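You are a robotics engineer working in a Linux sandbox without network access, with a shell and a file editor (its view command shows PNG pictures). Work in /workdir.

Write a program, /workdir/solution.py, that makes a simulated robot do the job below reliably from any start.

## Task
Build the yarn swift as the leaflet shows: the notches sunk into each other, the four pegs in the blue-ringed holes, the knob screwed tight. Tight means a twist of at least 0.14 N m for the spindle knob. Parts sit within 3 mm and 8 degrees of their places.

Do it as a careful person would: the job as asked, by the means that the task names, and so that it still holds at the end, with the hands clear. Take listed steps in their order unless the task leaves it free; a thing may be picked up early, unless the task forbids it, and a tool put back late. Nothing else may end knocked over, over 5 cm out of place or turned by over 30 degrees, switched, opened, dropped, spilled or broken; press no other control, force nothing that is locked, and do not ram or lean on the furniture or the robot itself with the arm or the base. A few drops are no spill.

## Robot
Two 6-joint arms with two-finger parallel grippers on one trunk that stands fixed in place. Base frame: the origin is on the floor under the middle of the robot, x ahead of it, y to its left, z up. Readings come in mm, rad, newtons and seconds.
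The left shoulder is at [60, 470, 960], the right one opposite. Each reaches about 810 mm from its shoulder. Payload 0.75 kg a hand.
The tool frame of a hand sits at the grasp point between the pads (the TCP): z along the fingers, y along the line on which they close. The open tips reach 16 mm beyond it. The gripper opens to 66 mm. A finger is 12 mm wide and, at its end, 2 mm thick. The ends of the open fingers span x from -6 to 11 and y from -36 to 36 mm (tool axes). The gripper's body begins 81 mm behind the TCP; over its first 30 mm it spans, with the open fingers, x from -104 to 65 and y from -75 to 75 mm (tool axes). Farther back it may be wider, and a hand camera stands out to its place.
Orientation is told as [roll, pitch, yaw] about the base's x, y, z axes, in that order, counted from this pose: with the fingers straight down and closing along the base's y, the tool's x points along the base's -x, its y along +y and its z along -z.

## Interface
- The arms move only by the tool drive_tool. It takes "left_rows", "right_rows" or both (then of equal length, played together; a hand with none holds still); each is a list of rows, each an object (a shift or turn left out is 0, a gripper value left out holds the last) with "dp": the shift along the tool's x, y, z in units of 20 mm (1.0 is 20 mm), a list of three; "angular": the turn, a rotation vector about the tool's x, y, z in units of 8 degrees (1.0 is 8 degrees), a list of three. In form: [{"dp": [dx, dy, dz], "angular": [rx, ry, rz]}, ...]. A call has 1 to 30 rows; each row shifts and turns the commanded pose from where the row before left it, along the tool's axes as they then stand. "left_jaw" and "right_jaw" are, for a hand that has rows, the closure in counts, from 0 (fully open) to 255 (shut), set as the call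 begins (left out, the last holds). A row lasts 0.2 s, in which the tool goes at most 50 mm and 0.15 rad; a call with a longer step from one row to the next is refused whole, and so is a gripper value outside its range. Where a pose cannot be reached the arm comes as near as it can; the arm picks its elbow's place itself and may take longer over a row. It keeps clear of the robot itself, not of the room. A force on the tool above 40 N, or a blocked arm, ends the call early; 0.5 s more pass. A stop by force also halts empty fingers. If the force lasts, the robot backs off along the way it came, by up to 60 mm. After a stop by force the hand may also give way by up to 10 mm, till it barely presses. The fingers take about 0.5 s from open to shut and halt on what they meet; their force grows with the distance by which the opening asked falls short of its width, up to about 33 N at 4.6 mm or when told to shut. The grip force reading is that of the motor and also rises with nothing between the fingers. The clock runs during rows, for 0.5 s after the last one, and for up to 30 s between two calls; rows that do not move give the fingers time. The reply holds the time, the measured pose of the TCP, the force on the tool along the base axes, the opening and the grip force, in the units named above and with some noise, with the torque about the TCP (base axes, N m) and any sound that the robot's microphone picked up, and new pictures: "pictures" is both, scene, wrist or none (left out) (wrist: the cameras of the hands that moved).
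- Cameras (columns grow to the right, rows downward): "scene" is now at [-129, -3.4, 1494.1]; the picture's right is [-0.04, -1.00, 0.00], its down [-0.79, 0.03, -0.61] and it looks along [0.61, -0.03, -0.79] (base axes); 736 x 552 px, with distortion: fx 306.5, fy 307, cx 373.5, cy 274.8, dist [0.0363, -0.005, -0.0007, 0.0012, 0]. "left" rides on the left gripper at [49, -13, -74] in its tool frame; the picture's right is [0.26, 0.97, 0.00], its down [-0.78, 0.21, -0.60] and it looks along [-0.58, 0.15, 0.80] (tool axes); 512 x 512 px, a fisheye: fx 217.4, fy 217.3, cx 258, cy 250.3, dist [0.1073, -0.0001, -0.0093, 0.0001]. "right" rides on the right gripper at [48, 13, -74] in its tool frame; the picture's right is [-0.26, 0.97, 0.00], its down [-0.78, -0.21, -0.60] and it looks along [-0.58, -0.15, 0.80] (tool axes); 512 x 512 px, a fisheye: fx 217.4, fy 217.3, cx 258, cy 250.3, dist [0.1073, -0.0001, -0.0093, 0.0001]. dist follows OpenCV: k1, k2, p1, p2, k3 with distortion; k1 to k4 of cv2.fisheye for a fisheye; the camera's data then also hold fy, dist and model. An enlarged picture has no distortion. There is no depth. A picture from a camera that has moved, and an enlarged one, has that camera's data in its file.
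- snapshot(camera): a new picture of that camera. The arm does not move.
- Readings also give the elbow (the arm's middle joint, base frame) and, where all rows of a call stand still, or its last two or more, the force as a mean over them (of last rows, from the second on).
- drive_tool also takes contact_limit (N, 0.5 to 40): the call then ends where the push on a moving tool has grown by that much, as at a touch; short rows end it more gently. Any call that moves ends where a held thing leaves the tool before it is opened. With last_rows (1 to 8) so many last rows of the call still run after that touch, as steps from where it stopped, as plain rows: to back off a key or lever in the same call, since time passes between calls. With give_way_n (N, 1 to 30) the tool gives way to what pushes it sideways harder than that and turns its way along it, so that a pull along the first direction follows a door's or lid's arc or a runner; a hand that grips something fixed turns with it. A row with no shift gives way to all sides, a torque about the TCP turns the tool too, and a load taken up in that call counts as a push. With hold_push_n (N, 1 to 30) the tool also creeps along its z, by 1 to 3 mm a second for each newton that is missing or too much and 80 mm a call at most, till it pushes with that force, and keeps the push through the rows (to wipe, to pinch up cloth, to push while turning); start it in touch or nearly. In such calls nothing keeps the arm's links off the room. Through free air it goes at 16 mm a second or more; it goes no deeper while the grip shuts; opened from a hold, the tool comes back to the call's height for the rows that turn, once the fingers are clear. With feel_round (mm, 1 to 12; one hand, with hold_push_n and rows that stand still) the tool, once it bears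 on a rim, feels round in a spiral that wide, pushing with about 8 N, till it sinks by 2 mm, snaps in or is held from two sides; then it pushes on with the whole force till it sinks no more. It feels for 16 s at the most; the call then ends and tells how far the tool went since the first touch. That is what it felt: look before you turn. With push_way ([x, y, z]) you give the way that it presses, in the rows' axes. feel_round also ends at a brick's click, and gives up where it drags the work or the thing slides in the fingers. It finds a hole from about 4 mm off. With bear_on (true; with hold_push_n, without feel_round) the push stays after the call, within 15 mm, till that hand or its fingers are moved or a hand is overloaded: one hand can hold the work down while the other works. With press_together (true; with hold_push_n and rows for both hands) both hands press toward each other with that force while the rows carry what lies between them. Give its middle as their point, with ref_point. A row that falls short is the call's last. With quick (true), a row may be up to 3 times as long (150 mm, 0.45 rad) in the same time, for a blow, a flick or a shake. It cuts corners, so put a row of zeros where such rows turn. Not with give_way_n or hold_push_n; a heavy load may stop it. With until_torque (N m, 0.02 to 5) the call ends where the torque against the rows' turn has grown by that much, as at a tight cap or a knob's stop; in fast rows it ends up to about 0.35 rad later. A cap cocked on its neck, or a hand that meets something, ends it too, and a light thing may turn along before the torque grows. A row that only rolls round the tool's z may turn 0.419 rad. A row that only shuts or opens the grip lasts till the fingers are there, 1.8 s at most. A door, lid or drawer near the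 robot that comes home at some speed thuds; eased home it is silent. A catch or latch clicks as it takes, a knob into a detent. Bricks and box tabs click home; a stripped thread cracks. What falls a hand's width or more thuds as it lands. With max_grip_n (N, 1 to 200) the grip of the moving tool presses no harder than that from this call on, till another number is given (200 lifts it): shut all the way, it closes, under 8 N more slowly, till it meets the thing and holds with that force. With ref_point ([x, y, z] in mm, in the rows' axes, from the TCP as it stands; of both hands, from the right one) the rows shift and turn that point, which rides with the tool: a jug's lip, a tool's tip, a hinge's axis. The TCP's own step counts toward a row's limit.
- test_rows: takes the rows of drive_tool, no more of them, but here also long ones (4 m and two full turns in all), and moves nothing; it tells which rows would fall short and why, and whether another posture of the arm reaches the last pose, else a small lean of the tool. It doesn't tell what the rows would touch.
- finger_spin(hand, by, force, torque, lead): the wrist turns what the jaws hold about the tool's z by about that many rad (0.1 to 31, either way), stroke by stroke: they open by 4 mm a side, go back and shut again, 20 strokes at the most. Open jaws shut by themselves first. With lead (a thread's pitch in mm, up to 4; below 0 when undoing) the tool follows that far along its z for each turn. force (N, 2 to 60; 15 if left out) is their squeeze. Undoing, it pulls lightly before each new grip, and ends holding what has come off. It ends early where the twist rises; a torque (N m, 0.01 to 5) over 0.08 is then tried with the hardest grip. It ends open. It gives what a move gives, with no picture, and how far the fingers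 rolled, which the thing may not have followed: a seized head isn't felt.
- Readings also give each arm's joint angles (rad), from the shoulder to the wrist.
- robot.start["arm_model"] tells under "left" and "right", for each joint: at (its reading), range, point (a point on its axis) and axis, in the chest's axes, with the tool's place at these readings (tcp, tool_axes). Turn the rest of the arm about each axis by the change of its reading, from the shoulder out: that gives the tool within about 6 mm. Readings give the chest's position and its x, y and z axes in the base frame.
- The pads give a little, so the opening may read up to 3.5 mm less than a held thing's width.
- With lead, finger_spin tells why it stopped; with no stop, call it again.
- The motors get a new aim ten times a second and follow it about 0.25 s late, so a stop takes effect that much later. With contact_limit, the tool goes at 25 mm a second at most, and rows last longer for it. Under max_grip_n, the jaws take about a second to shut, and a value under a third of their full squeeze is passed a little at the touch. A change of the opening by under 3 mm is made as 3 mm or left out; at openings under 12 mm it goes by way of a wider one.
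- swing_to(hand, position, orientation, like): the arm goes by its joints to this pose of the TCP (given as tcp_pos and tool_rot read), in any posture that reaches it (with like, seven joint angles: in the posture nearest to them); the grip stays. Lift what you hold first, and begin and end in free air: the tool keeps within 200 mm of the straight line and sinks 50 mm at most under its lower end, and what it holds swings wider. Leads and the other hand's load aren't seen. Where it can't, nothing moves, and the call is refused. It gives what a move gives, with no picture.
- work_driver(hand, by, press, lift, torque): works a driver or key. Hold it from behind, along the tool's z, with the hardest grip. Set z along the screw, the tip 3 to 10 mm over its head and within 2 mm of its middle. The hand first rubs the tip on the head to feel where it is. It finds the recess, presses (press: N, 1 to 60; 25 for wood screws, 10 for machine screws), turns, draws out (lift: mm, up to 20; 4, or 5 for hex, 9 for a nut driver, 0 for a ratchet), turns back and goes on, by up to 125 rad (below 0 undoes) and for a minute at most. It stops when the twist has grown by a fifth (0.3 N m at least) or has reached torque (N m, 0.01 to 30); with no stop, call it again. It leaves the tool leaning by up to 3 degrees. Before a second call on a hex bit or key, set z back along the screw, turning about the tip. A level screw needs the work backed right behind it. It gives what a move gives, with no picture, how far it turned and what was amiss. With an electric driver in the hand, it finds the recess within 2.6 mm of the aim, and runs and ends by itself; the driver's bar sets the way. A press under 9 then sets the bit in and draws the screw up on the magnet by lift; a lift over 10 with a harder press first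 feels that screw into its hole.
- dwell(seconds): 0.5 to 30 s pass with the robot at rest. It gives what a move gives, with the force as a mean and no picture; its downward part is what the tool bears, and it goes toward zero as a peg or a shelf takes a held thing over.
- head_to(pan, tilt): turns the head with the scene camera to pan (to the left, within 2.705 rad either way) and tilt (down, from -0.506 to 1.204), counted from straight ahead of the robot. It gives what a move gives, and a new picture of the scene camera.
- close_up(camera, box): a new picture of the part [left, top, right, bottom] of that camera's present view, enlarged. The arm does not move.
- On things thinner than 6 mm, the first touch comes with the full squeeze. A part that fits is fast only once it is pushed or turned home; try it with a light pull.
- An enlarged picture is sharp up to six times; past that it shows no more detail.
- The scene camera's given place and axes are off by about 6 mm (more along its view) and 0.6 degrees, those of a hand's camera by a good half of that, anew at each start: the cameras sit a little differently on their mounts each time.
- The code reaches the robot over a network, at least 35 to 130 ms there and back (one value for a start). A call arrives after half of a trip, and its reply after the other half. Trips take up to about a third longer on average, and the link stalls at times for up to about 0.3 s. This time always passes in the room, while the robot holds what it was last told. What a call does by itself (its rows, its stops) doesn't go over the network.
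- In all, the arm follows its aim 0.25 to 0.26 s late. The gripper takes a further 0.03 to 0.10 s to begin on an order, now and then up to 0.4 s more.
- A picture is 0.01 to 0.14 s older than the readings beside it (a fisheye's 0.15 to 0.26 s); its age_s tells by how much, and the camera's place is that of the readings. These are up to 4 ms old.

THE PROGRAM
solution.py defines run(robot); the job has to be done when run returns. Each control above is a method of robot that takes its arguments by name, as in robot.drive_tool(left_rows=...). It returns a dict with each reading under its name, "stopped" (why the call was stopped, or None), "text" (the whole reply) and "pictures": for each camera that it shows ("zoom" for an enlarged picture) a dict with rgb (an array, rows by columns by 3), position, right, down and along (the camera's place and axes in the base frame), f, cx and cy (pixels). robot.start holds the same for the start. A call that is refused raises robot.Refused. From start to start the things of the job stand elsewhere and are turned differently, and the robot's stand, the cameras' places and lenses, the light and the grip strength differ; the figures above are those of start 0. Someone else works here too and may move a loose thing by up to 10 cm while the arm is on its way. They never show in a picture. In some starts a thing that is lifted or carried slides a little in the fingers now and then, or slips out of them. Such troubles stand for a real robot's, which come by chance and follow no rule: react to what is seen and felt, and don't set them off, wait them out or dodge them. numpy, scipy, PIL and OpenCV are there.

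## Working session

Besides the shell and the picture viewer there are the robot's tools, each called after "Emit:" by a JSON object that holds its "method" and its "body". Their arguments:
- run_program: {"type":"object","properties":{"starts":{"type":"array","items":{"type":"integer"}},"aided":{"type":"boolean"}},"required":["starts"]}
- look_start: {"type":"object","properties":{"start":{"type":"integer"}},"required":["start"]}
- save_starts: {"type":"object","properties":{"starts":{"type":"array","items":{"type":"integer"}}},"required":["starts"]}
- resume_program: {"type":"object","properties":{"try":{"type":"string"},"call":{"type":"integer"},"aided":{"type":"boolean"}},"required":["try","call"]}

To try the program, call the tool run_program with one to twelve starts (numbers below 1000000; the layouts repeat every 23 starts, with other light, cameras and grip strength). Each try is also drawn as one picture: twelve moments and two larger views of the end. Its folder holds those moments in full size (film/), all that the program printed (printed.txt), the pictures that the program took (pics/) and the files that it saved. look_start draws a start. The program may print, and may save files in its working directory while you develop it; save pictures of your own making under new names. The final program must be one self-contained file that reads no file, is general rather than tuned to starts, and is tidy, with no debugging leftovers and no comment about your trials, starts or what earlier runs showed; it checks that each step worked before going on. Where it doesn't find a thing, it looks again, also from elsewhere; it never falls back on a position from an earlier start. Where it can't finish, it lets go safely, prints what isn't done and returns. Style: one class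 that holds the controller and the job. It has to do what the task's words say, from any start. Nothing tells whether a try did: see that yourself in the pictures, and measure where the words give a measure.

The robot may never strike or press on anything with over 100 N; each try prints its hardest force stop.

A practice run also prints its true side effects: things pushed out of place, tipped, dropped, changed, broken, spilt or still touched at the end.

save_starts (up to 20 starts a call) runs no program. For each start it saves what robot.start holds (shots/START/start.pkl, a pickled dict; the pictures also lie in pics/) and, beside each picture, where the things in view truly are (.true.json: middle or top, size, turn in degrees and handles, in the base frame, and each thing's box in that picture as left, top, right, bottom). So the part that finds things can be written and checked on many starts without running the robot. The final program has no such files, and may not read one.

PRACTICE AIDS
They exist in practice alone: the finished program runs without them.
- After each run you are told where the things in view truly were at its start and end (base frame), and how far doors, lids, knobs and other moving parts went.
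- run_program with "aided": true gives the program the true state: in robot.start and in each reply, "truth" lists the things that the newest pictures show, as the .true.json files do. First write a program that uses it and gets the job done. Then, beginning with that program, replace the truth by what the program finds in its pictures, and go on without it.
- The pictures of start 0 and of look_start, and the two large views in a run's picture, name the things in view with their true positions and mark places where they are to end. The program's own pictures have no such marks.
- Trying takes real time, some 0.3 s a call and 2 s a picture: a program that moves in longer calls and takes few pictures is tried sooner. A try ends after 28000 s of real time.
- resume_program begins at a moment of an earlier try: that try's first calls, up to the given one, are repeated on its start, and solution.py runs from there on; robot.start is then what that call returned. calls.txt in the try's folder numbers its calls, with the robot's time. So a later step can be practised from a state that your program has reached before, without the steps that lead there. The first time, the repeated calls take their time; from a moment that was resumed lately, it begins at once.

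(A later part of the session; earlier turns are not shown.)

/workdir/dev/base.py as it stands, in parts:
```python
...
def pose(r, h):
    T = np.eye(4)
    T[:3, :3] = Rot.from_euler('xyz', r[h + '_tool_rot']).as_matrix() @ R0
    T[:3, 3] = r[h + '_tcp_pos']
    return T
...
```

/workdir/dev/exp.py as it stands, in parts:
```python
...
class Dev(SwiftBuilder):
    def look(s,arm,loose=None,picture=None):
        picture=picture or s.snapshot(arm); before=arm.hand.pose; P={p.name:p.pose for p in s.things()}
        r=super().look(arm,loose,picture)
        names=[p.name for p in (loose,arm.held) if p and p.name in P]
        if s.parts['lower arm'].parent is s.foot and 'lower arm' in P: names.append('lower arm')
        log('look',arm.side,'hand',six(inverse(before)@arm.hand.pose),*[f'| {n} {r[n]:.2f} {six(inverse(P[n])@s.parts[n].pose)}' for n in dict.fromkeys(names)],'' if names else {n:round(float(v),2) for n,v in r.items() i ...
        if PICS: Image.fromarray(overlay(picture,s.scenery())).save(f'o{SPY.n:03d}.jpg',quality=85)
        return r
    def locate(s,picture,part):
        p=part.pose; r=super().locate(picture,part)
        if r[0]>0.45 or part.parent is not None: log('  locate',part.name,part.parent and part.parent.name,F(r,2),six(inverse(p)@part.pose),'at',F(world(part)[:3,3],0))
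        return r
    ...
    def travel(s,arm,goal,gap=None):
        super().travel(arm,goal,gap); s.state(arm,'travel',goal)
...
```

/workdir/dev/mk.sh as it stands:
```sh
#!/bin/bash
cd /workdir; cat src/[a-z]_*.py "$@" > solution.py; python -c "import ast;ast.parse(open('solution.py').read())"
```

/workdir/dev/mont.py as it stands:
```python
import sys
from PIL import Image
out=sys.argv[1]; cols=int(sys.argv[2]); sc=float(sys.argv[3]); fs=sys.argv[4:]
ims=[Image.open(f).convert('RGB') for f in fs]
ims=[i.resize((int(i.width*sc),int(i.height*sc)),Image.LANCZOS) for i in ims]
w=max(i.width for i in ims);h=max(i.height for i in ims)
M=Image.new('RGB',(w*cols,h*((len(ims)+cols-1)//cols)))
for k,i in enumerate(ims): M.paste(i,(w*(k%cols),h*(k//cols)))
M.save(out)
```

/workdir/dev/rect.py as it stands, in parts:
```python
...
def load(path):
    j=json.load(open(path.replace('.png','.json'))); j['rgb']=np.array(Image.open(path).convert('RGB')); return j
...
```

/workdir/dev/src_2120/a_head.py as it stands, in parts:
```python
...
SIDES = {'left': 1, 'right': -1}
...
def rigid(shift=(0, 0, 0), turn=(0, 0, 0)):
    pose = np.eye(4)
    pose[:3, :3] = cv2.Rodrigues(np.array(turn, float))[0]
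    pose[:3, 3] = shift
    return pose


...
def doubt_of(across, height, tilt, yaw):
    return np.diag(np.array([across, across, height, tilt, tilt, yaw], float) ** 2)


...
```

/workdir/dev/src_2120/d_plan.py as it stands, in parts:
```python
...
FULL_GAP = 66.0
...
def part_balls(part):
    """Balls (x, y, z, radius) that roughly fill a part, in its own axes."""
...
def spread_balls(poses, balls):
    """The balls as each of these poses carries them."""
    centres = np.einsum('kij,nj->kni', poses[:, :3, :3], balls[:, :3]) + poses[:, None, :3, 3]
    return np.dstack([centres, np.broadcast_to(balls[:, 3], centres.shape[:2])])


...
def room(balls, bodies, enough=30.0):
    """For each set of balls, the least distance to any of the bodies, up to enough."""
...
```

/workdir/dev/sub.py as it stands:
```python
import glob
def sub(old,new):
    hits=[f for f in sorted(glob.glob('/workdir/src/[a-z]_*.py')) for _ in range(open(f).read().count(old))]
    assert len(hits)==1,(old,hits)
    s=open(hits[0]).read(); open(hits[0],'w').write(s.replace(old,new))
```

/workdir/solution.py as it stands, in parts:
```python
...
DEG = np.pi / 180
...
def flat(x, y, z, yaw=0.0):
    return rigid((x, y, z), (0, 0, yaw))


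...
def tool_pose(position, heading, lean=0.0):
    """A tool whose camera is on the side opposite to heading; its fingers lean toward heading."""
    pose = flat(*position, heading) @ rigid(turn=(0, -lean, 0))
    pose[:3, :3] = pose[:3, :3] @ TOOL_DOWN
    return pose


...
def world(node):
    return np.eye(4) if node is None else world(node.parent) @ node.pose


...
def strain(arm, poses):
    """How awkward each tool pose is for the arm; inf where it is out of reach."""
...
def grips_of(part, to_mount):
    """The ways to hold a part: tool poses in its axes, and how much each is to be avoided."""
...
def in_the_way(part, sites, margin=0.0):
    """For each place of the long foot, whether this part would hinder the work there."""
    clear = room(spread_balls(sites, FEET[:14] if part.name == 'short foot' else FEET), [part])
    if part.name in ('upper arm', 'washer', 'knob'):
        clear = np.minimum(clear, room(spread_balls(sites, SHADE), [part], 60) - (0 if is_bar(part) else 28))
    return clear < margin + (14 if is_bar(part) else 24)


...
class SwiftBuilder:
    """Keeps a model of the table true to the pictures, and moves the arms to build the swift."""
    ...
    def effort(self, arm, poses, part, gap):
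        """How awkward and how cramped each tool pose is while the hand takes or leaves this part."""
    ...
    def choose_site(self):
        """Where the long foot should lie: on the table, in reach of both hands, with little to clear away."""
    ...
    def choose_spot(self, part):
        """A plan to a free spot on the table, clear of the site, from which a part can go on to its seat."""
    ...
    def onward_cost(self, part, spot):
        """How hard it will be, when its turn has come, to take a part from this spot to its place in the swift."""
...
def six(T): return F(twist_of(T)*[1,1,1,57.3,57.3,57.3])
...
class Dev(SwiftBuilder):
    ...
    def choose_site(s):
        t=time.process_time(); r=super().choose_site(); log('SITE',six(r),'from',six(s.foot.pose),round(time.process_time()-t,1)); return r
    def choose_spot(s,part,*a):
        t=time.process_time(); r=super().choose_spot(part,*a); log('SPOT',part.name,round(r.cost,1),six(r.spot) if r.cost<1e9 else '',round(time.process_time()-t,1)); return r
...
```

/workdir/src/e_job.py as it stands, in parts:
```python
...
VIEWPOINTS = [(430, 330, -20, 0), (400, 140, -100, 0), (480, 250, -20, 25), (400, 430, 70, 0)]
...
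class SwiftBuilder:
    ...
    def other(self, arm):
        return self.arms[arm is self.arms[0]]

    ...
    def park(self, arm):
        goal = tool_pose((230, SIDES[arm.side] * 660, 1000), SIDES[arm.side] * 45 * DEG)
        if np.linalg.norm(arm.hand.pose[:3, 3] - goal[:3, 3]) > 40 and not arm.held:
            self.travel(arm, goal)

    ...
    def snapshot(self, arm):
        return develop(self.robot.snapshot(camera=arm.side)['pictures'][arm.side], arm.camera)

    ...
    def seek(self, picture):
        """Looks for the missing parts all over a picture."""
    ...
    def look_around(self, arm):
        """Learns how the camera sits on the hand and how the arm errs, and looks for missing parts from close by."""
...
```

View /workdir/runs/047_start123/film.png

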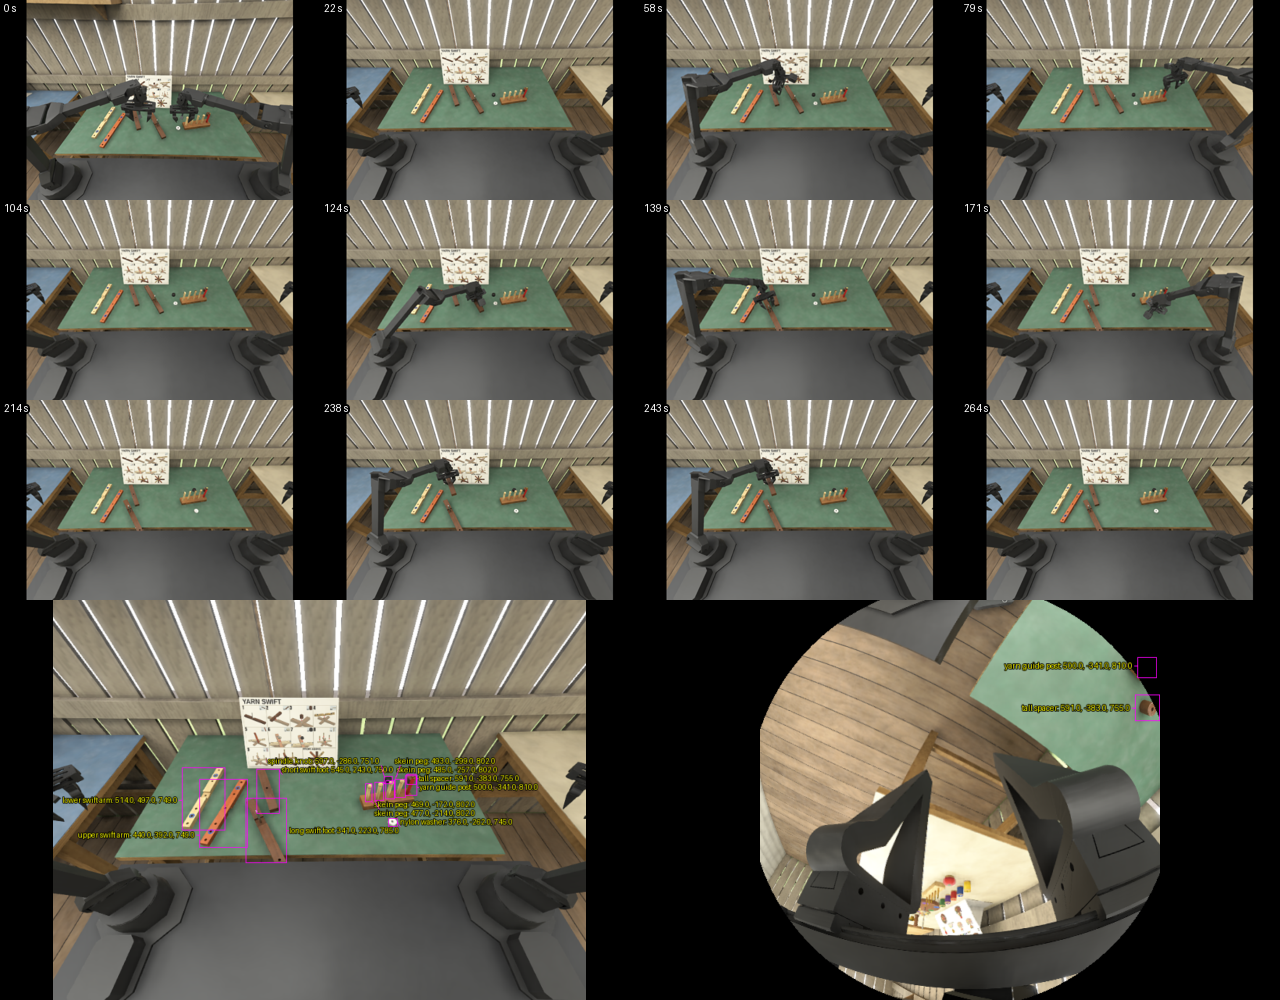

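```bash
cd /workdir; grep -vE "  move|look (left|right)" runs/047_start123/out.txt | cut -c1-200 | sed -n 1,17p; grep -E "look (left|right)" runs/047_start123/out.txt | head -14 | cut -c1-260; cat dev/t17.py | head -40; ls runs/047_start123/pics | head -12
```

```text
[0] STEP overview t 0.0
[4] travel [1.4 0.4 -0.8 -0.1 0.1 -0.1] F [1 1 1] gap 66.0
[6] travel [-0.3 -0.3 -0.7 -0.2 -0.0 0.2] F [3 -2 1] gap 66.0
[10]   locate block None [0.72 141.00] [1.5 -3.7 -0.0 0.0 -0.0 -0.3] at [464 -253 740]
[10]   locate long foot None [0.77 90.00] [-6.4 1.8 -0.0 0.0 0.0 0.6] at [439 50 740]
[10]   locate long foot None [0.64 91.00] [-3.2 -2.8 -0.0 -0.0 -0.0 0.6] at [518 91 740]
[10]   locate long foot None [0.98 60.00] [21.1 0.7 -0.0 -0.0 0.0 -0.4] at [519 238 740]
[10]   locate long foot None [0.87 69.00] [-21.1 -0.1 -0.0 0.0 0.0 -0.5] at [593 268 740]
[10]   locate long foot None [0.59 61.00] [-33.5 2.1 -0.0 -0.0 -0.0 0.7] at [494 78 740]
[10]   locate long foot None [0.53 68.00] [35.0 -2.9 -0.0 0.0 0.0 0.6] at [564 114 740]
[10]   locate upper arm None [0.74 276.00] [2.0 2.3 -0.0 0.0 -0.0 1.6] at [415 383 740]
[10]   locate upper arm None [0.50 262.00] [-15.4 1.9 -0.0 0.0 0.0 -2.1] at [344 400 740]
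[10]   locate lower arm None [0.70 261.00] [-2.0 3.7 -0.0 0.0 -0.0 -0.1] at [487 485 740]
[10]   locate short foot None [0.61 82.00] [-11.2 2.5 -0.0 -0.0 0.0 0.6] at [510 86 740]
[10]   locate short foot None [0.67 87.00] [2.5 0.4 0.0 0.0 -0.0 0.7] at [447 54 740]
[10]   locate short foot None [0.58 62.00] [-37.3 2.6 -0.0 -0.0 0.0 0.6] at [550 107 740]
[10]   locate spacer None [0.73 15.00] [-15.3 -3.0 -0.0 -0.0 -0.0 0.0] at [570 -378 740]
[13] look left hand [17.1 -4.7 -0.4 -3.5 0.4 2.9] {'long foot': 0.96, 'short foot': 1.0, 'lower arm': 0.98, 'upper arm': 1.0}
[15] look left hand [-1.2 -0.6 0.6 0.1 0.5 -0.2] {'long foot': 0.99, 'short foot': 0.7, 'spacer': 0.93, 'washer': 1.0, 'knob': 1.0, 'block': 1.0, 'post': 0.3, 'peg 1': 0.8, 'peg 2': 0.7, 'peg 3': 0.7, 'peg 4': 0.95}
[17] look left hand [1.0 -0.0 -0.2 0.1 -0.1 0.2] {'long foot': 0.96, 'short foot': 0.73, 'spacer': 0.4, 'lower arm': 1.0, 'upper arm': 1.0, 'knob': 1.0, 'block': 0.2}
[19] look left hand [-0.6 1.0 0.4 0.1 -0.3 -0.0] {'long foot': 0.95, 'lower arm': 0.99, 'upper arm': 1.0}
[23] look right hand [17.1 2.0 1.1 1.9 -0.1 1.3] {'short foot': 1.0, 'spacer': 0.95, 'washer': 0.67, 'block': 1.0, 'post': 1.0, 'peg 1': 1.0, 'peg 2': 1.0, 'peg 3': 0.2, 'peg 4': 0.4, 'finger': 1.0}
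[25] look right hand [-0.9 2.2 0.3 -0.2 0.3 0.1] {'long foot': 1.0, 'short foot': 0.78, 'lower arm': 0.54, 'upper arm': 0.43, 'washer': 0.92, 'knob': 1.0, 'block': 1.0, 'peg 1': 0.4, 'peg 2': 0.96, 'peg 3': 1.0, 'peg 4': 1.0, 'finger': 1.0}
[27] look right hand [0.3 0.0 0.0 0.1 -0.0 0.1] {'long foot': 0.9, 'short foot': 0.72, 'spacer': 1.0, 'upper arm': 0.7, 'washer': 0.75, 'knob': 1.0, 'block': 0.98, 'post': 1.0, 'peg 1': 1.0, 'peg 2': 1.0, 'peg 3': 1.0, 'peg 4': 0.96, 'finger': 1.0}
[29] look right hand [0.3 0.3 -0.1 -0.0 0.1 0.0] {'spacer': 0.92, 'block': 1.0, 'post': 0.8, 'peg 1': 0.92, 'peg 2': 0.1, 'finger': 1.0}
[33] look left hand [-0.4 0.3 0.3 -0.1 0.0 0.0] | short foot 0.81 [-0.9 0.7 -0.0 0.0 0.0 0.0] 
[38] look left hand [-0.0 -0.3 0.1 0.0 0.0 0.0] | short foot 0.80 [0.2 -0.2 0.0 0.0 0.0 -0.1] 
[42] look left hand [-0.1 -0.0 -0.0 -0.0 -0.0 0.0] | short foot 0.66 [0.6 -0.0 0.8 -0.2 -0.1 0.7] 
[45] look left hand [0.1 0.7 0.7 0.1 -0.1 -0.1] | short foot 0.69 [-0.3 -0.2 -1.6 -0.2 3.7 -0.2] 
[50] look left hand [-0.3 -0.2 -1.4 0.2 0.2 0.0] | short foot 0.82 [0.7 -0.7 -0.0 0.0 0.0 0.0] 
[55] look right hand [0.7 0.2 0.2 -0.0 -0.0 0.0] | washer 1.00 [0.3 -0.1 0.0 -0.0 -0.0 -0.0] 
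import sys; sys.path.insert(0,'/workdir')
from solution import *
import json
im=np.array(Image.open('/workdir/runs/042_start41/pics/467_right.png').convert('RGB'))
Image.fromarray(im).resize((1024,1024),Image.LANCZOS).save('/tmp/m.jpg')
b=Dev.__new__(Dev); b.__dict__.update(pickle.load(open('/workdir/runs/042_start41/c423.pkl','rb')))
j=json.load(open('/workdir/runs/042_start41/pics/467_right.json')); j['rgb']=im
pic=develop(j,b.arms[1].camera)
post=b.parts['post']
t=time.time(); print(eye_turn(pic,post)/DEG,time.time()-t)
p=post.pose@flat(0,0,0,eye_turn(pic,post))
ring=carry(world(post.parent)@p,circle_samples((0, 0, 115), 8, (1, 0, 0), UP)[::4, :3])
px=project(pic,carry(inverse(world(pic['camera'])),ring))[0]; print(px.round()); print(looks_of(sample(pic['balanced'],px)).round(2))
000_left.json
000_left.png
000_right.json
000_right.png
000_scene.json
000_scene.png
009_scene.json
009_scene.png
010_zoom.json
010_zoom.png
011_zoom.json
011_zoom.png
```

View /workdir/runs/047_start123/s010.jpg

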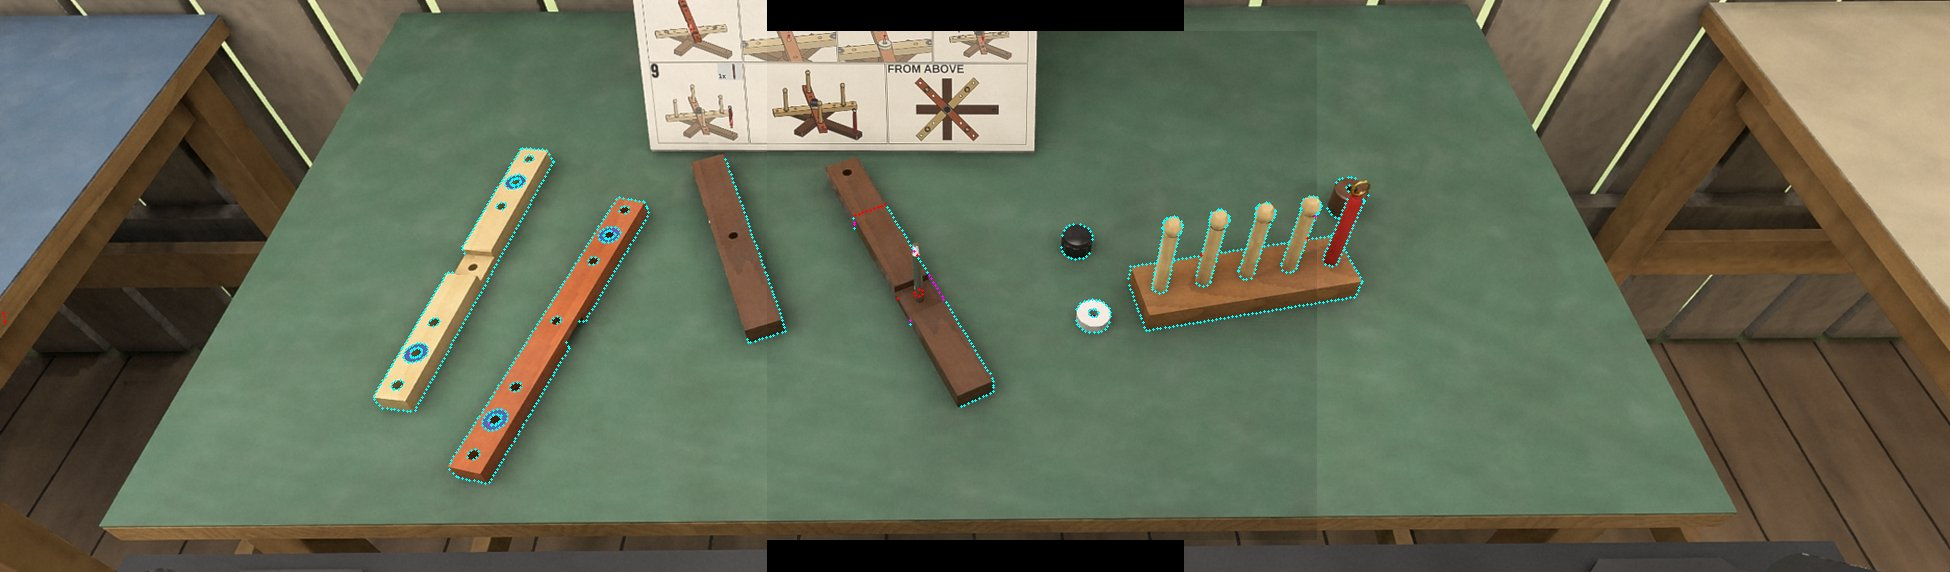

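```bash
cd /workdir; cat shots/9/pics/000_scene.true.json | head -c 1500; echo; ls runs/008_start9 runs/008_start9/pics runs/011_start32 2>/dev/null | tr '\n' ' '; python dev/mont.py /tmp/m.jpg 3 0.7 runs/045_start101/o0{15,25,13}.jpg
```

```text
{"time_s": 0.0, "things": [{"name": "long swift foot", "centre": [409.0, -12.0, 785.0], "size": [320.0, 36.0, 90.0], "yaw": -62.0, "tilt": 0, "foot_top_z": [740.0, 830.0], "box": [356, 292, 481, 339]}, {"name": "short swift foot", "centre": [379.0, 274.0, 750.0], "size": [240.0, 36.0, 20.0], "yaw": 172.0, "tilt": 0, "foot_top_z": [740.0, 760.0], "box": [276, 269, 331, 351]}, {"name": "tall spacer", "centre": [365.0, -207.0, 755.0], "size": [34.0, 34.0, 30.0], "yaw": 158.0, "tilt": 0, "foot_top_z": [740.0, 770.0], "box": [492, 333, 510, 352]}, {"name": "lower swift arm", "centre": [324.0, 443.0, 749.0], "size": [320.0, 30.0, 18.0], "yaw": 9.0, "tilt": 0, "foot_top_z": [740.0, 758.0], "box": [211, 264, 256, 355]}, {"name": "upper swift arm", "centre": [377.0, 343.0, 749.0], "size": [320.0, 30.0, 18.0], "yaw": 0.0, "tilt": 0, "foot_top_z": [740.0, 758.0], "box": [247, 256, 305, 361]}, {"name": "nylon washer", "centre": [189.0, 25.0, 745.0], "size": [32.0, 32.0, 10.0], "yaw": -109.0, "tilt": 0, "foot_top_z": [740.0, 750.0]}, {"name": "skein peg", "centre": [503.0, -207.0, 802.0], "size": [17.0, 17.0, 109.0], "yaw": -68.0, "tilt": 0, "foot_top_z": [748.0, 857.0], "box": [497, 268, 513, 296]}, {"name": "skein peg", "centre": [519.0, -247.0, 802.0], "size": [17.0, 17.0, 109.0], "yaw": -68.0, "tilt": 0, "foot_top_z": [748.0, 857.0], "box": [512, 267, 530, 294]}, {"name": "skein peg", "centre": [535.0, -287.0, 802.0], "size": [17.0, 17.0, 109.0], "yaw": -68.0, "tilt": 0, "foot_top_z":
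runs/008_start9: pics  runs/008_start9/pics: 000_scene.png  runs/011_start32: calls.txt film.png log.pkl printed.txt solution.py 
```

View /workdir/runs/045_start101/s010.jpg

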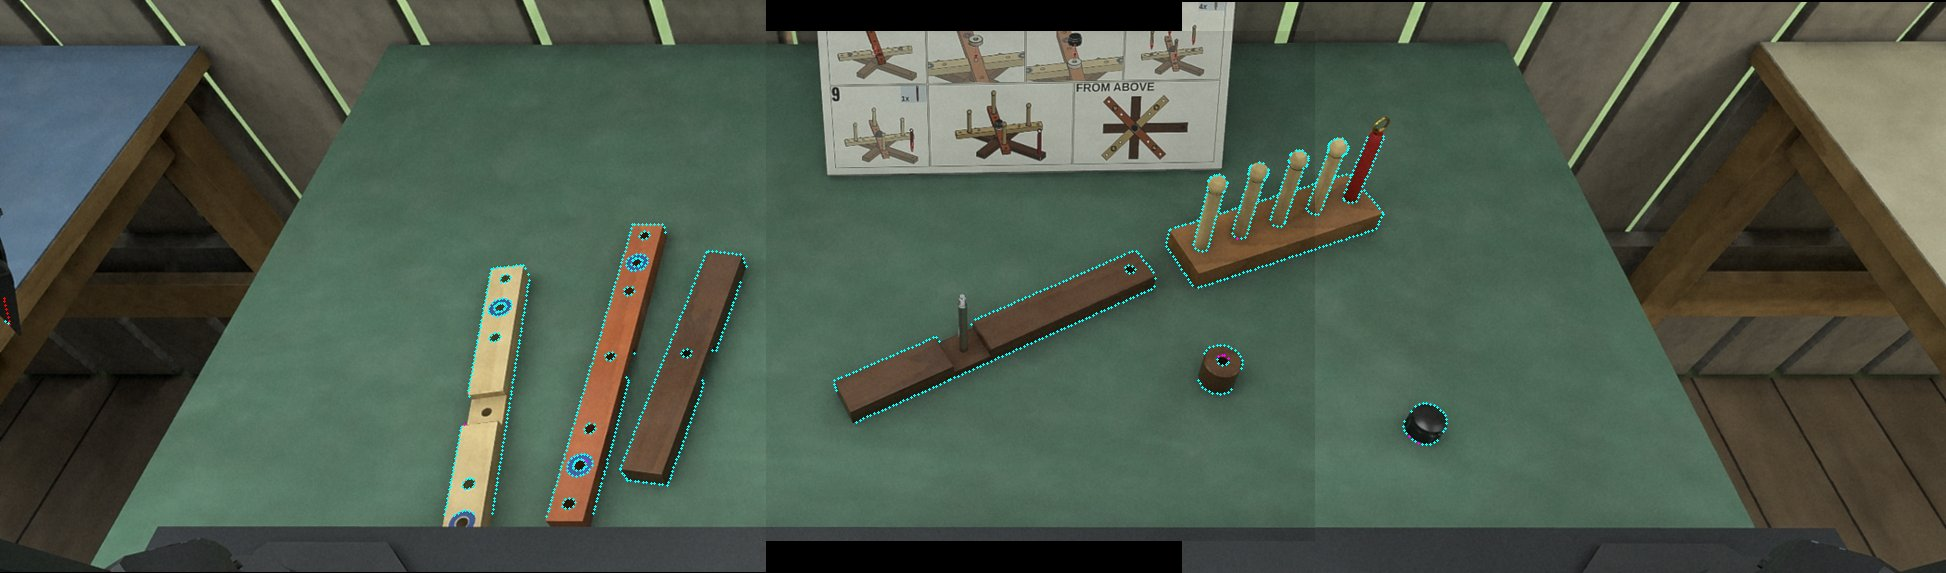

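View /tmp/m.jpg

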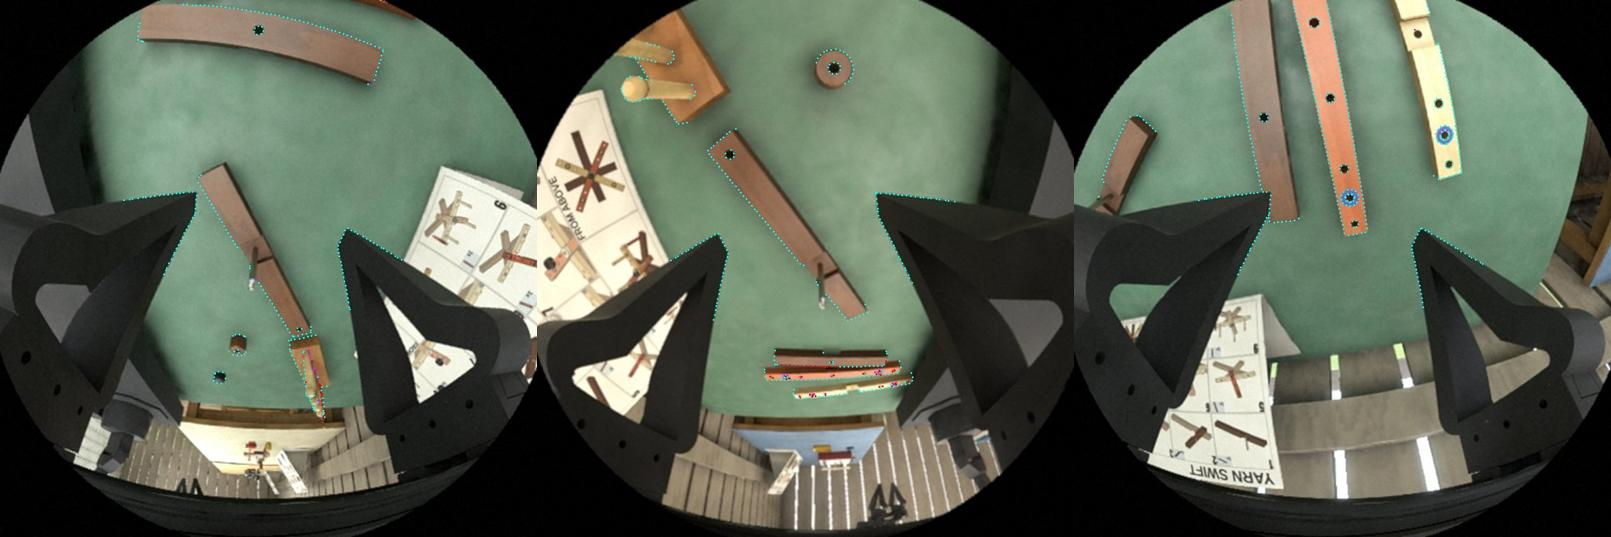

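```bash
cd /workdir; cat > dev/t18.py <<'E'
import sys; sys.path.insert(0,'/workdir')
import solution
from solution import *
b=SwiftBuilder.__new__(SwiftBuilder); b.__dict__.update(pickle.load(open('/workdir/runs/045_start101/c29.pkl','rb')))
L=b.arms[0]; print(L.lowest,L.highest,L.shoulder,L.lengths, b.stand.pose[:3,3], world(b.parts['spacer'])[:3,3])
for x,y in ((330,60),(330,150),(330,330),(360,500)):
    print(x,y,[ (h,l,round(float(strain(L,tool_pose((x,y,940),h*DEG,l*DEG)[None])[0]),2)) for h in (-180,-160,-140,-120,-100) for l in (0,20)])
w=b.parts['washer']; off=world(b.parts['spacer'])[:3,3]-(365,-207,740); w.pose=flat(*(np.array([189,25,740])+off)); b.missing.clear()
b.site=b.choose_site(); print(six(b.site))
for arm in b.arms:
    g,c=grips_of(w,False); e=c+b.effort(arm,world(w)@g,w,41); k=np.argsort(e)[:5]; print(arm.side,e[k],[(kk//7*15,(-25, 0, 12, 24, 36, 44, 51)[kk%7]) for kk in k])
print(b.onward_cost(w,w.pose), in_the_way(w,b.site[None]))
p=b.choose_spot(w); print(p.cost)
E
python dev/t18.py
```

```text
[-3.05 -3.19  0.2  -3.05  0.2  -3.05] [ 3.06 -0.15  2.91  3.05  2.2   3.05] [ 60.  469.8 959.8] (0, np.float64(305.8436201721396), np.float64(299.9055017834784), 0, 0, np.float64(199.73209556803815)) [ -4.66 -11.71  -0.51] [ 361.43 -220.56  740.  ]
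330 60 [(-180, 0, 0.0), (-180, 20, 0.0), (-160, 0, 0.0), (-160, 20, 0.0), (-140, 0, 0.0), (-140, 20, 0.0), (-120, 0, 0.0), (-120, 20, 0.0), (-100, 0, 0.0), (-100, 20, 0.0)]
330 150 [(-180, 0, 0.0), (-180, 20, 0.0), (-160, 0, 0.0), (-160, 20, 0.0), (-140, 0, 0.0), (-140, 20, 0.0), (-120, 0, 0.0), (-120, 20, 0.0), (-100, 0, 0.0), (-100, 20, 0.0)]
330 330 [(-180, 0, 0.44), (-180, 20, 0.78), (-160, 0, 0.0), (-160, 20, 0.0), (-140, 0, 0.0), (-140, 20, 0.0), (-120, 0, 0.0), (-120, 20, 0.0), (-100, 0, 0.0), (-100, 20, 0.0)]
360 500 [(-180, 0, inf), (-180, 20, inf), (-160, 0, inf), (-160, 20, inf), (-140, 0, 0.1), (-140, 20, 0.52), (-120, 0, 0.0), (-120, 20, 0.0), (-100, 0, 0.0), (-100, 20, 0.0)]
[380.0 -30.0 740.0 0.0 0.0 -30.0]
left [1.06 1.38 1.58 1.77 1.81] [(np.int64(180), 36), (np.int64(180), 24), (np.int64(180), 44), (np.int64(165), 44), (np.int64(195), 44)]
right [1.07 1.38 1.8  1.8  2.45] [(np.int64(180), 36), (np.int64(180), 24), (np.int64(180), 44), (np.int64(165), 44), (np.int64(165), 51)]
2.8931502809595164 [False]
2.92058879565542
```

```bash
cd /workdir; cat > /tmp/e.py <<'E'
import sys; sys.path.insert(0,'/workdir/dev')
from sub import sub
sub('''                match = self.locate(picture, part)[0]
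                if match > 0.6:
''','''                match = self.locate(picture, part)[0]
                if match > 0.6 and room(balls_of(part), [self.leaflet])[0] > -12:
''')
sub('''def arm_balls(arm, poses):''','''def balls_of(part):
    return spread_balls(world(part)[None], part_balls(part))


def arm_balls(arm, poses):''')
sub("balls = spread_balls(world(part)[None], part_balls(part))[0]\n","balls = balls_of(part)[0]\n")
sub('''(400, 430, 70, 0)]
''','''(400, 430, 70, 0)]
CORNER_VIEWPOINTS = [(330, 40, -175, 10), (330, 330, -160, 10), (560, 420, 0, 25), (500, 90, -40, 25)]
''')
sub('''    def look_around(self, arm):
        """Learns how the camera sits on the hand and how the arm errs, and looks for missing parts from close by."""
        sign, mount = SIDES[arm.side], doubt_of(4, 4, 0.005, 0.005)
        self.park(self.other(arm))
        for x, y, heading, lean in VIEWPOINTS:
            self.travel(arm, tool_pose((x, sign * y, 940), sign * heading * DEG, lean * DEG), FULL_GAP)
            picture, before = self.snapshot(arm), arm.camera.pose
''','''    def view_from(self, arm, x, y, heading, lean):
        sign = SIDES[arm.side]
        self.park(self.other(arm))
        self.travel(arm, tool_pose((x, sign * y, 940), sign * heading * DEG, lean * DEG), FULL_GAP)
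        return self.snapshot(arm)

    def look_for_missing(self):
        """Looks with the hands' cameras for the parts that the scene camera does not find."""
        for arm, viewpoint in itertools.product(self.arms, CORNER_VIEWPOINTS + VIEWPOINTS):
            if self.missing and not any(arm.held for arm in self.arms):
                picture = self.view_from(arm, *viewpoint)
                self.look(arm, picture=picture)
                self.seek(picture)

    def calibrate(self, arm):
        """Learns how the camera sits on the hand and how the arm errs."""
        mount = doubt_of(4, 4, 0.005, 0.005)
        for viewpoint in VIEWPOINTS:
            picture, before = self.view_from(arm, *viewpoint), arm.camera.pose
''')
sub('''                arm.camera.pose = before
            self.look(arm, picture=picture)
            self.seek(picture)
''','''                arm.camera.pose = before
            self.look(arm, picture=picture)
''')
sub('''            self.look_around(arm)
        self.stand.pose = rigid(np.mean([arm.errors[2, :3] for arm in self.arms], 0))
''','''            self.calibrate(arm)
        self.stand.pose = rigid(np.mean([arm.errors[2, :3] for arm in self.arms], 0))
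        self.look_for_missing()
''')
sub('''        for arm in self.arms:
            if self.missing and not any(arm.held for arm in self.arms):
                self.look_around(arm)
''','''        self.look_for_missing()
''')
E
python /tmp/e.py && dev/mk.sh dev/exp.py
```

```text
(no output)
```

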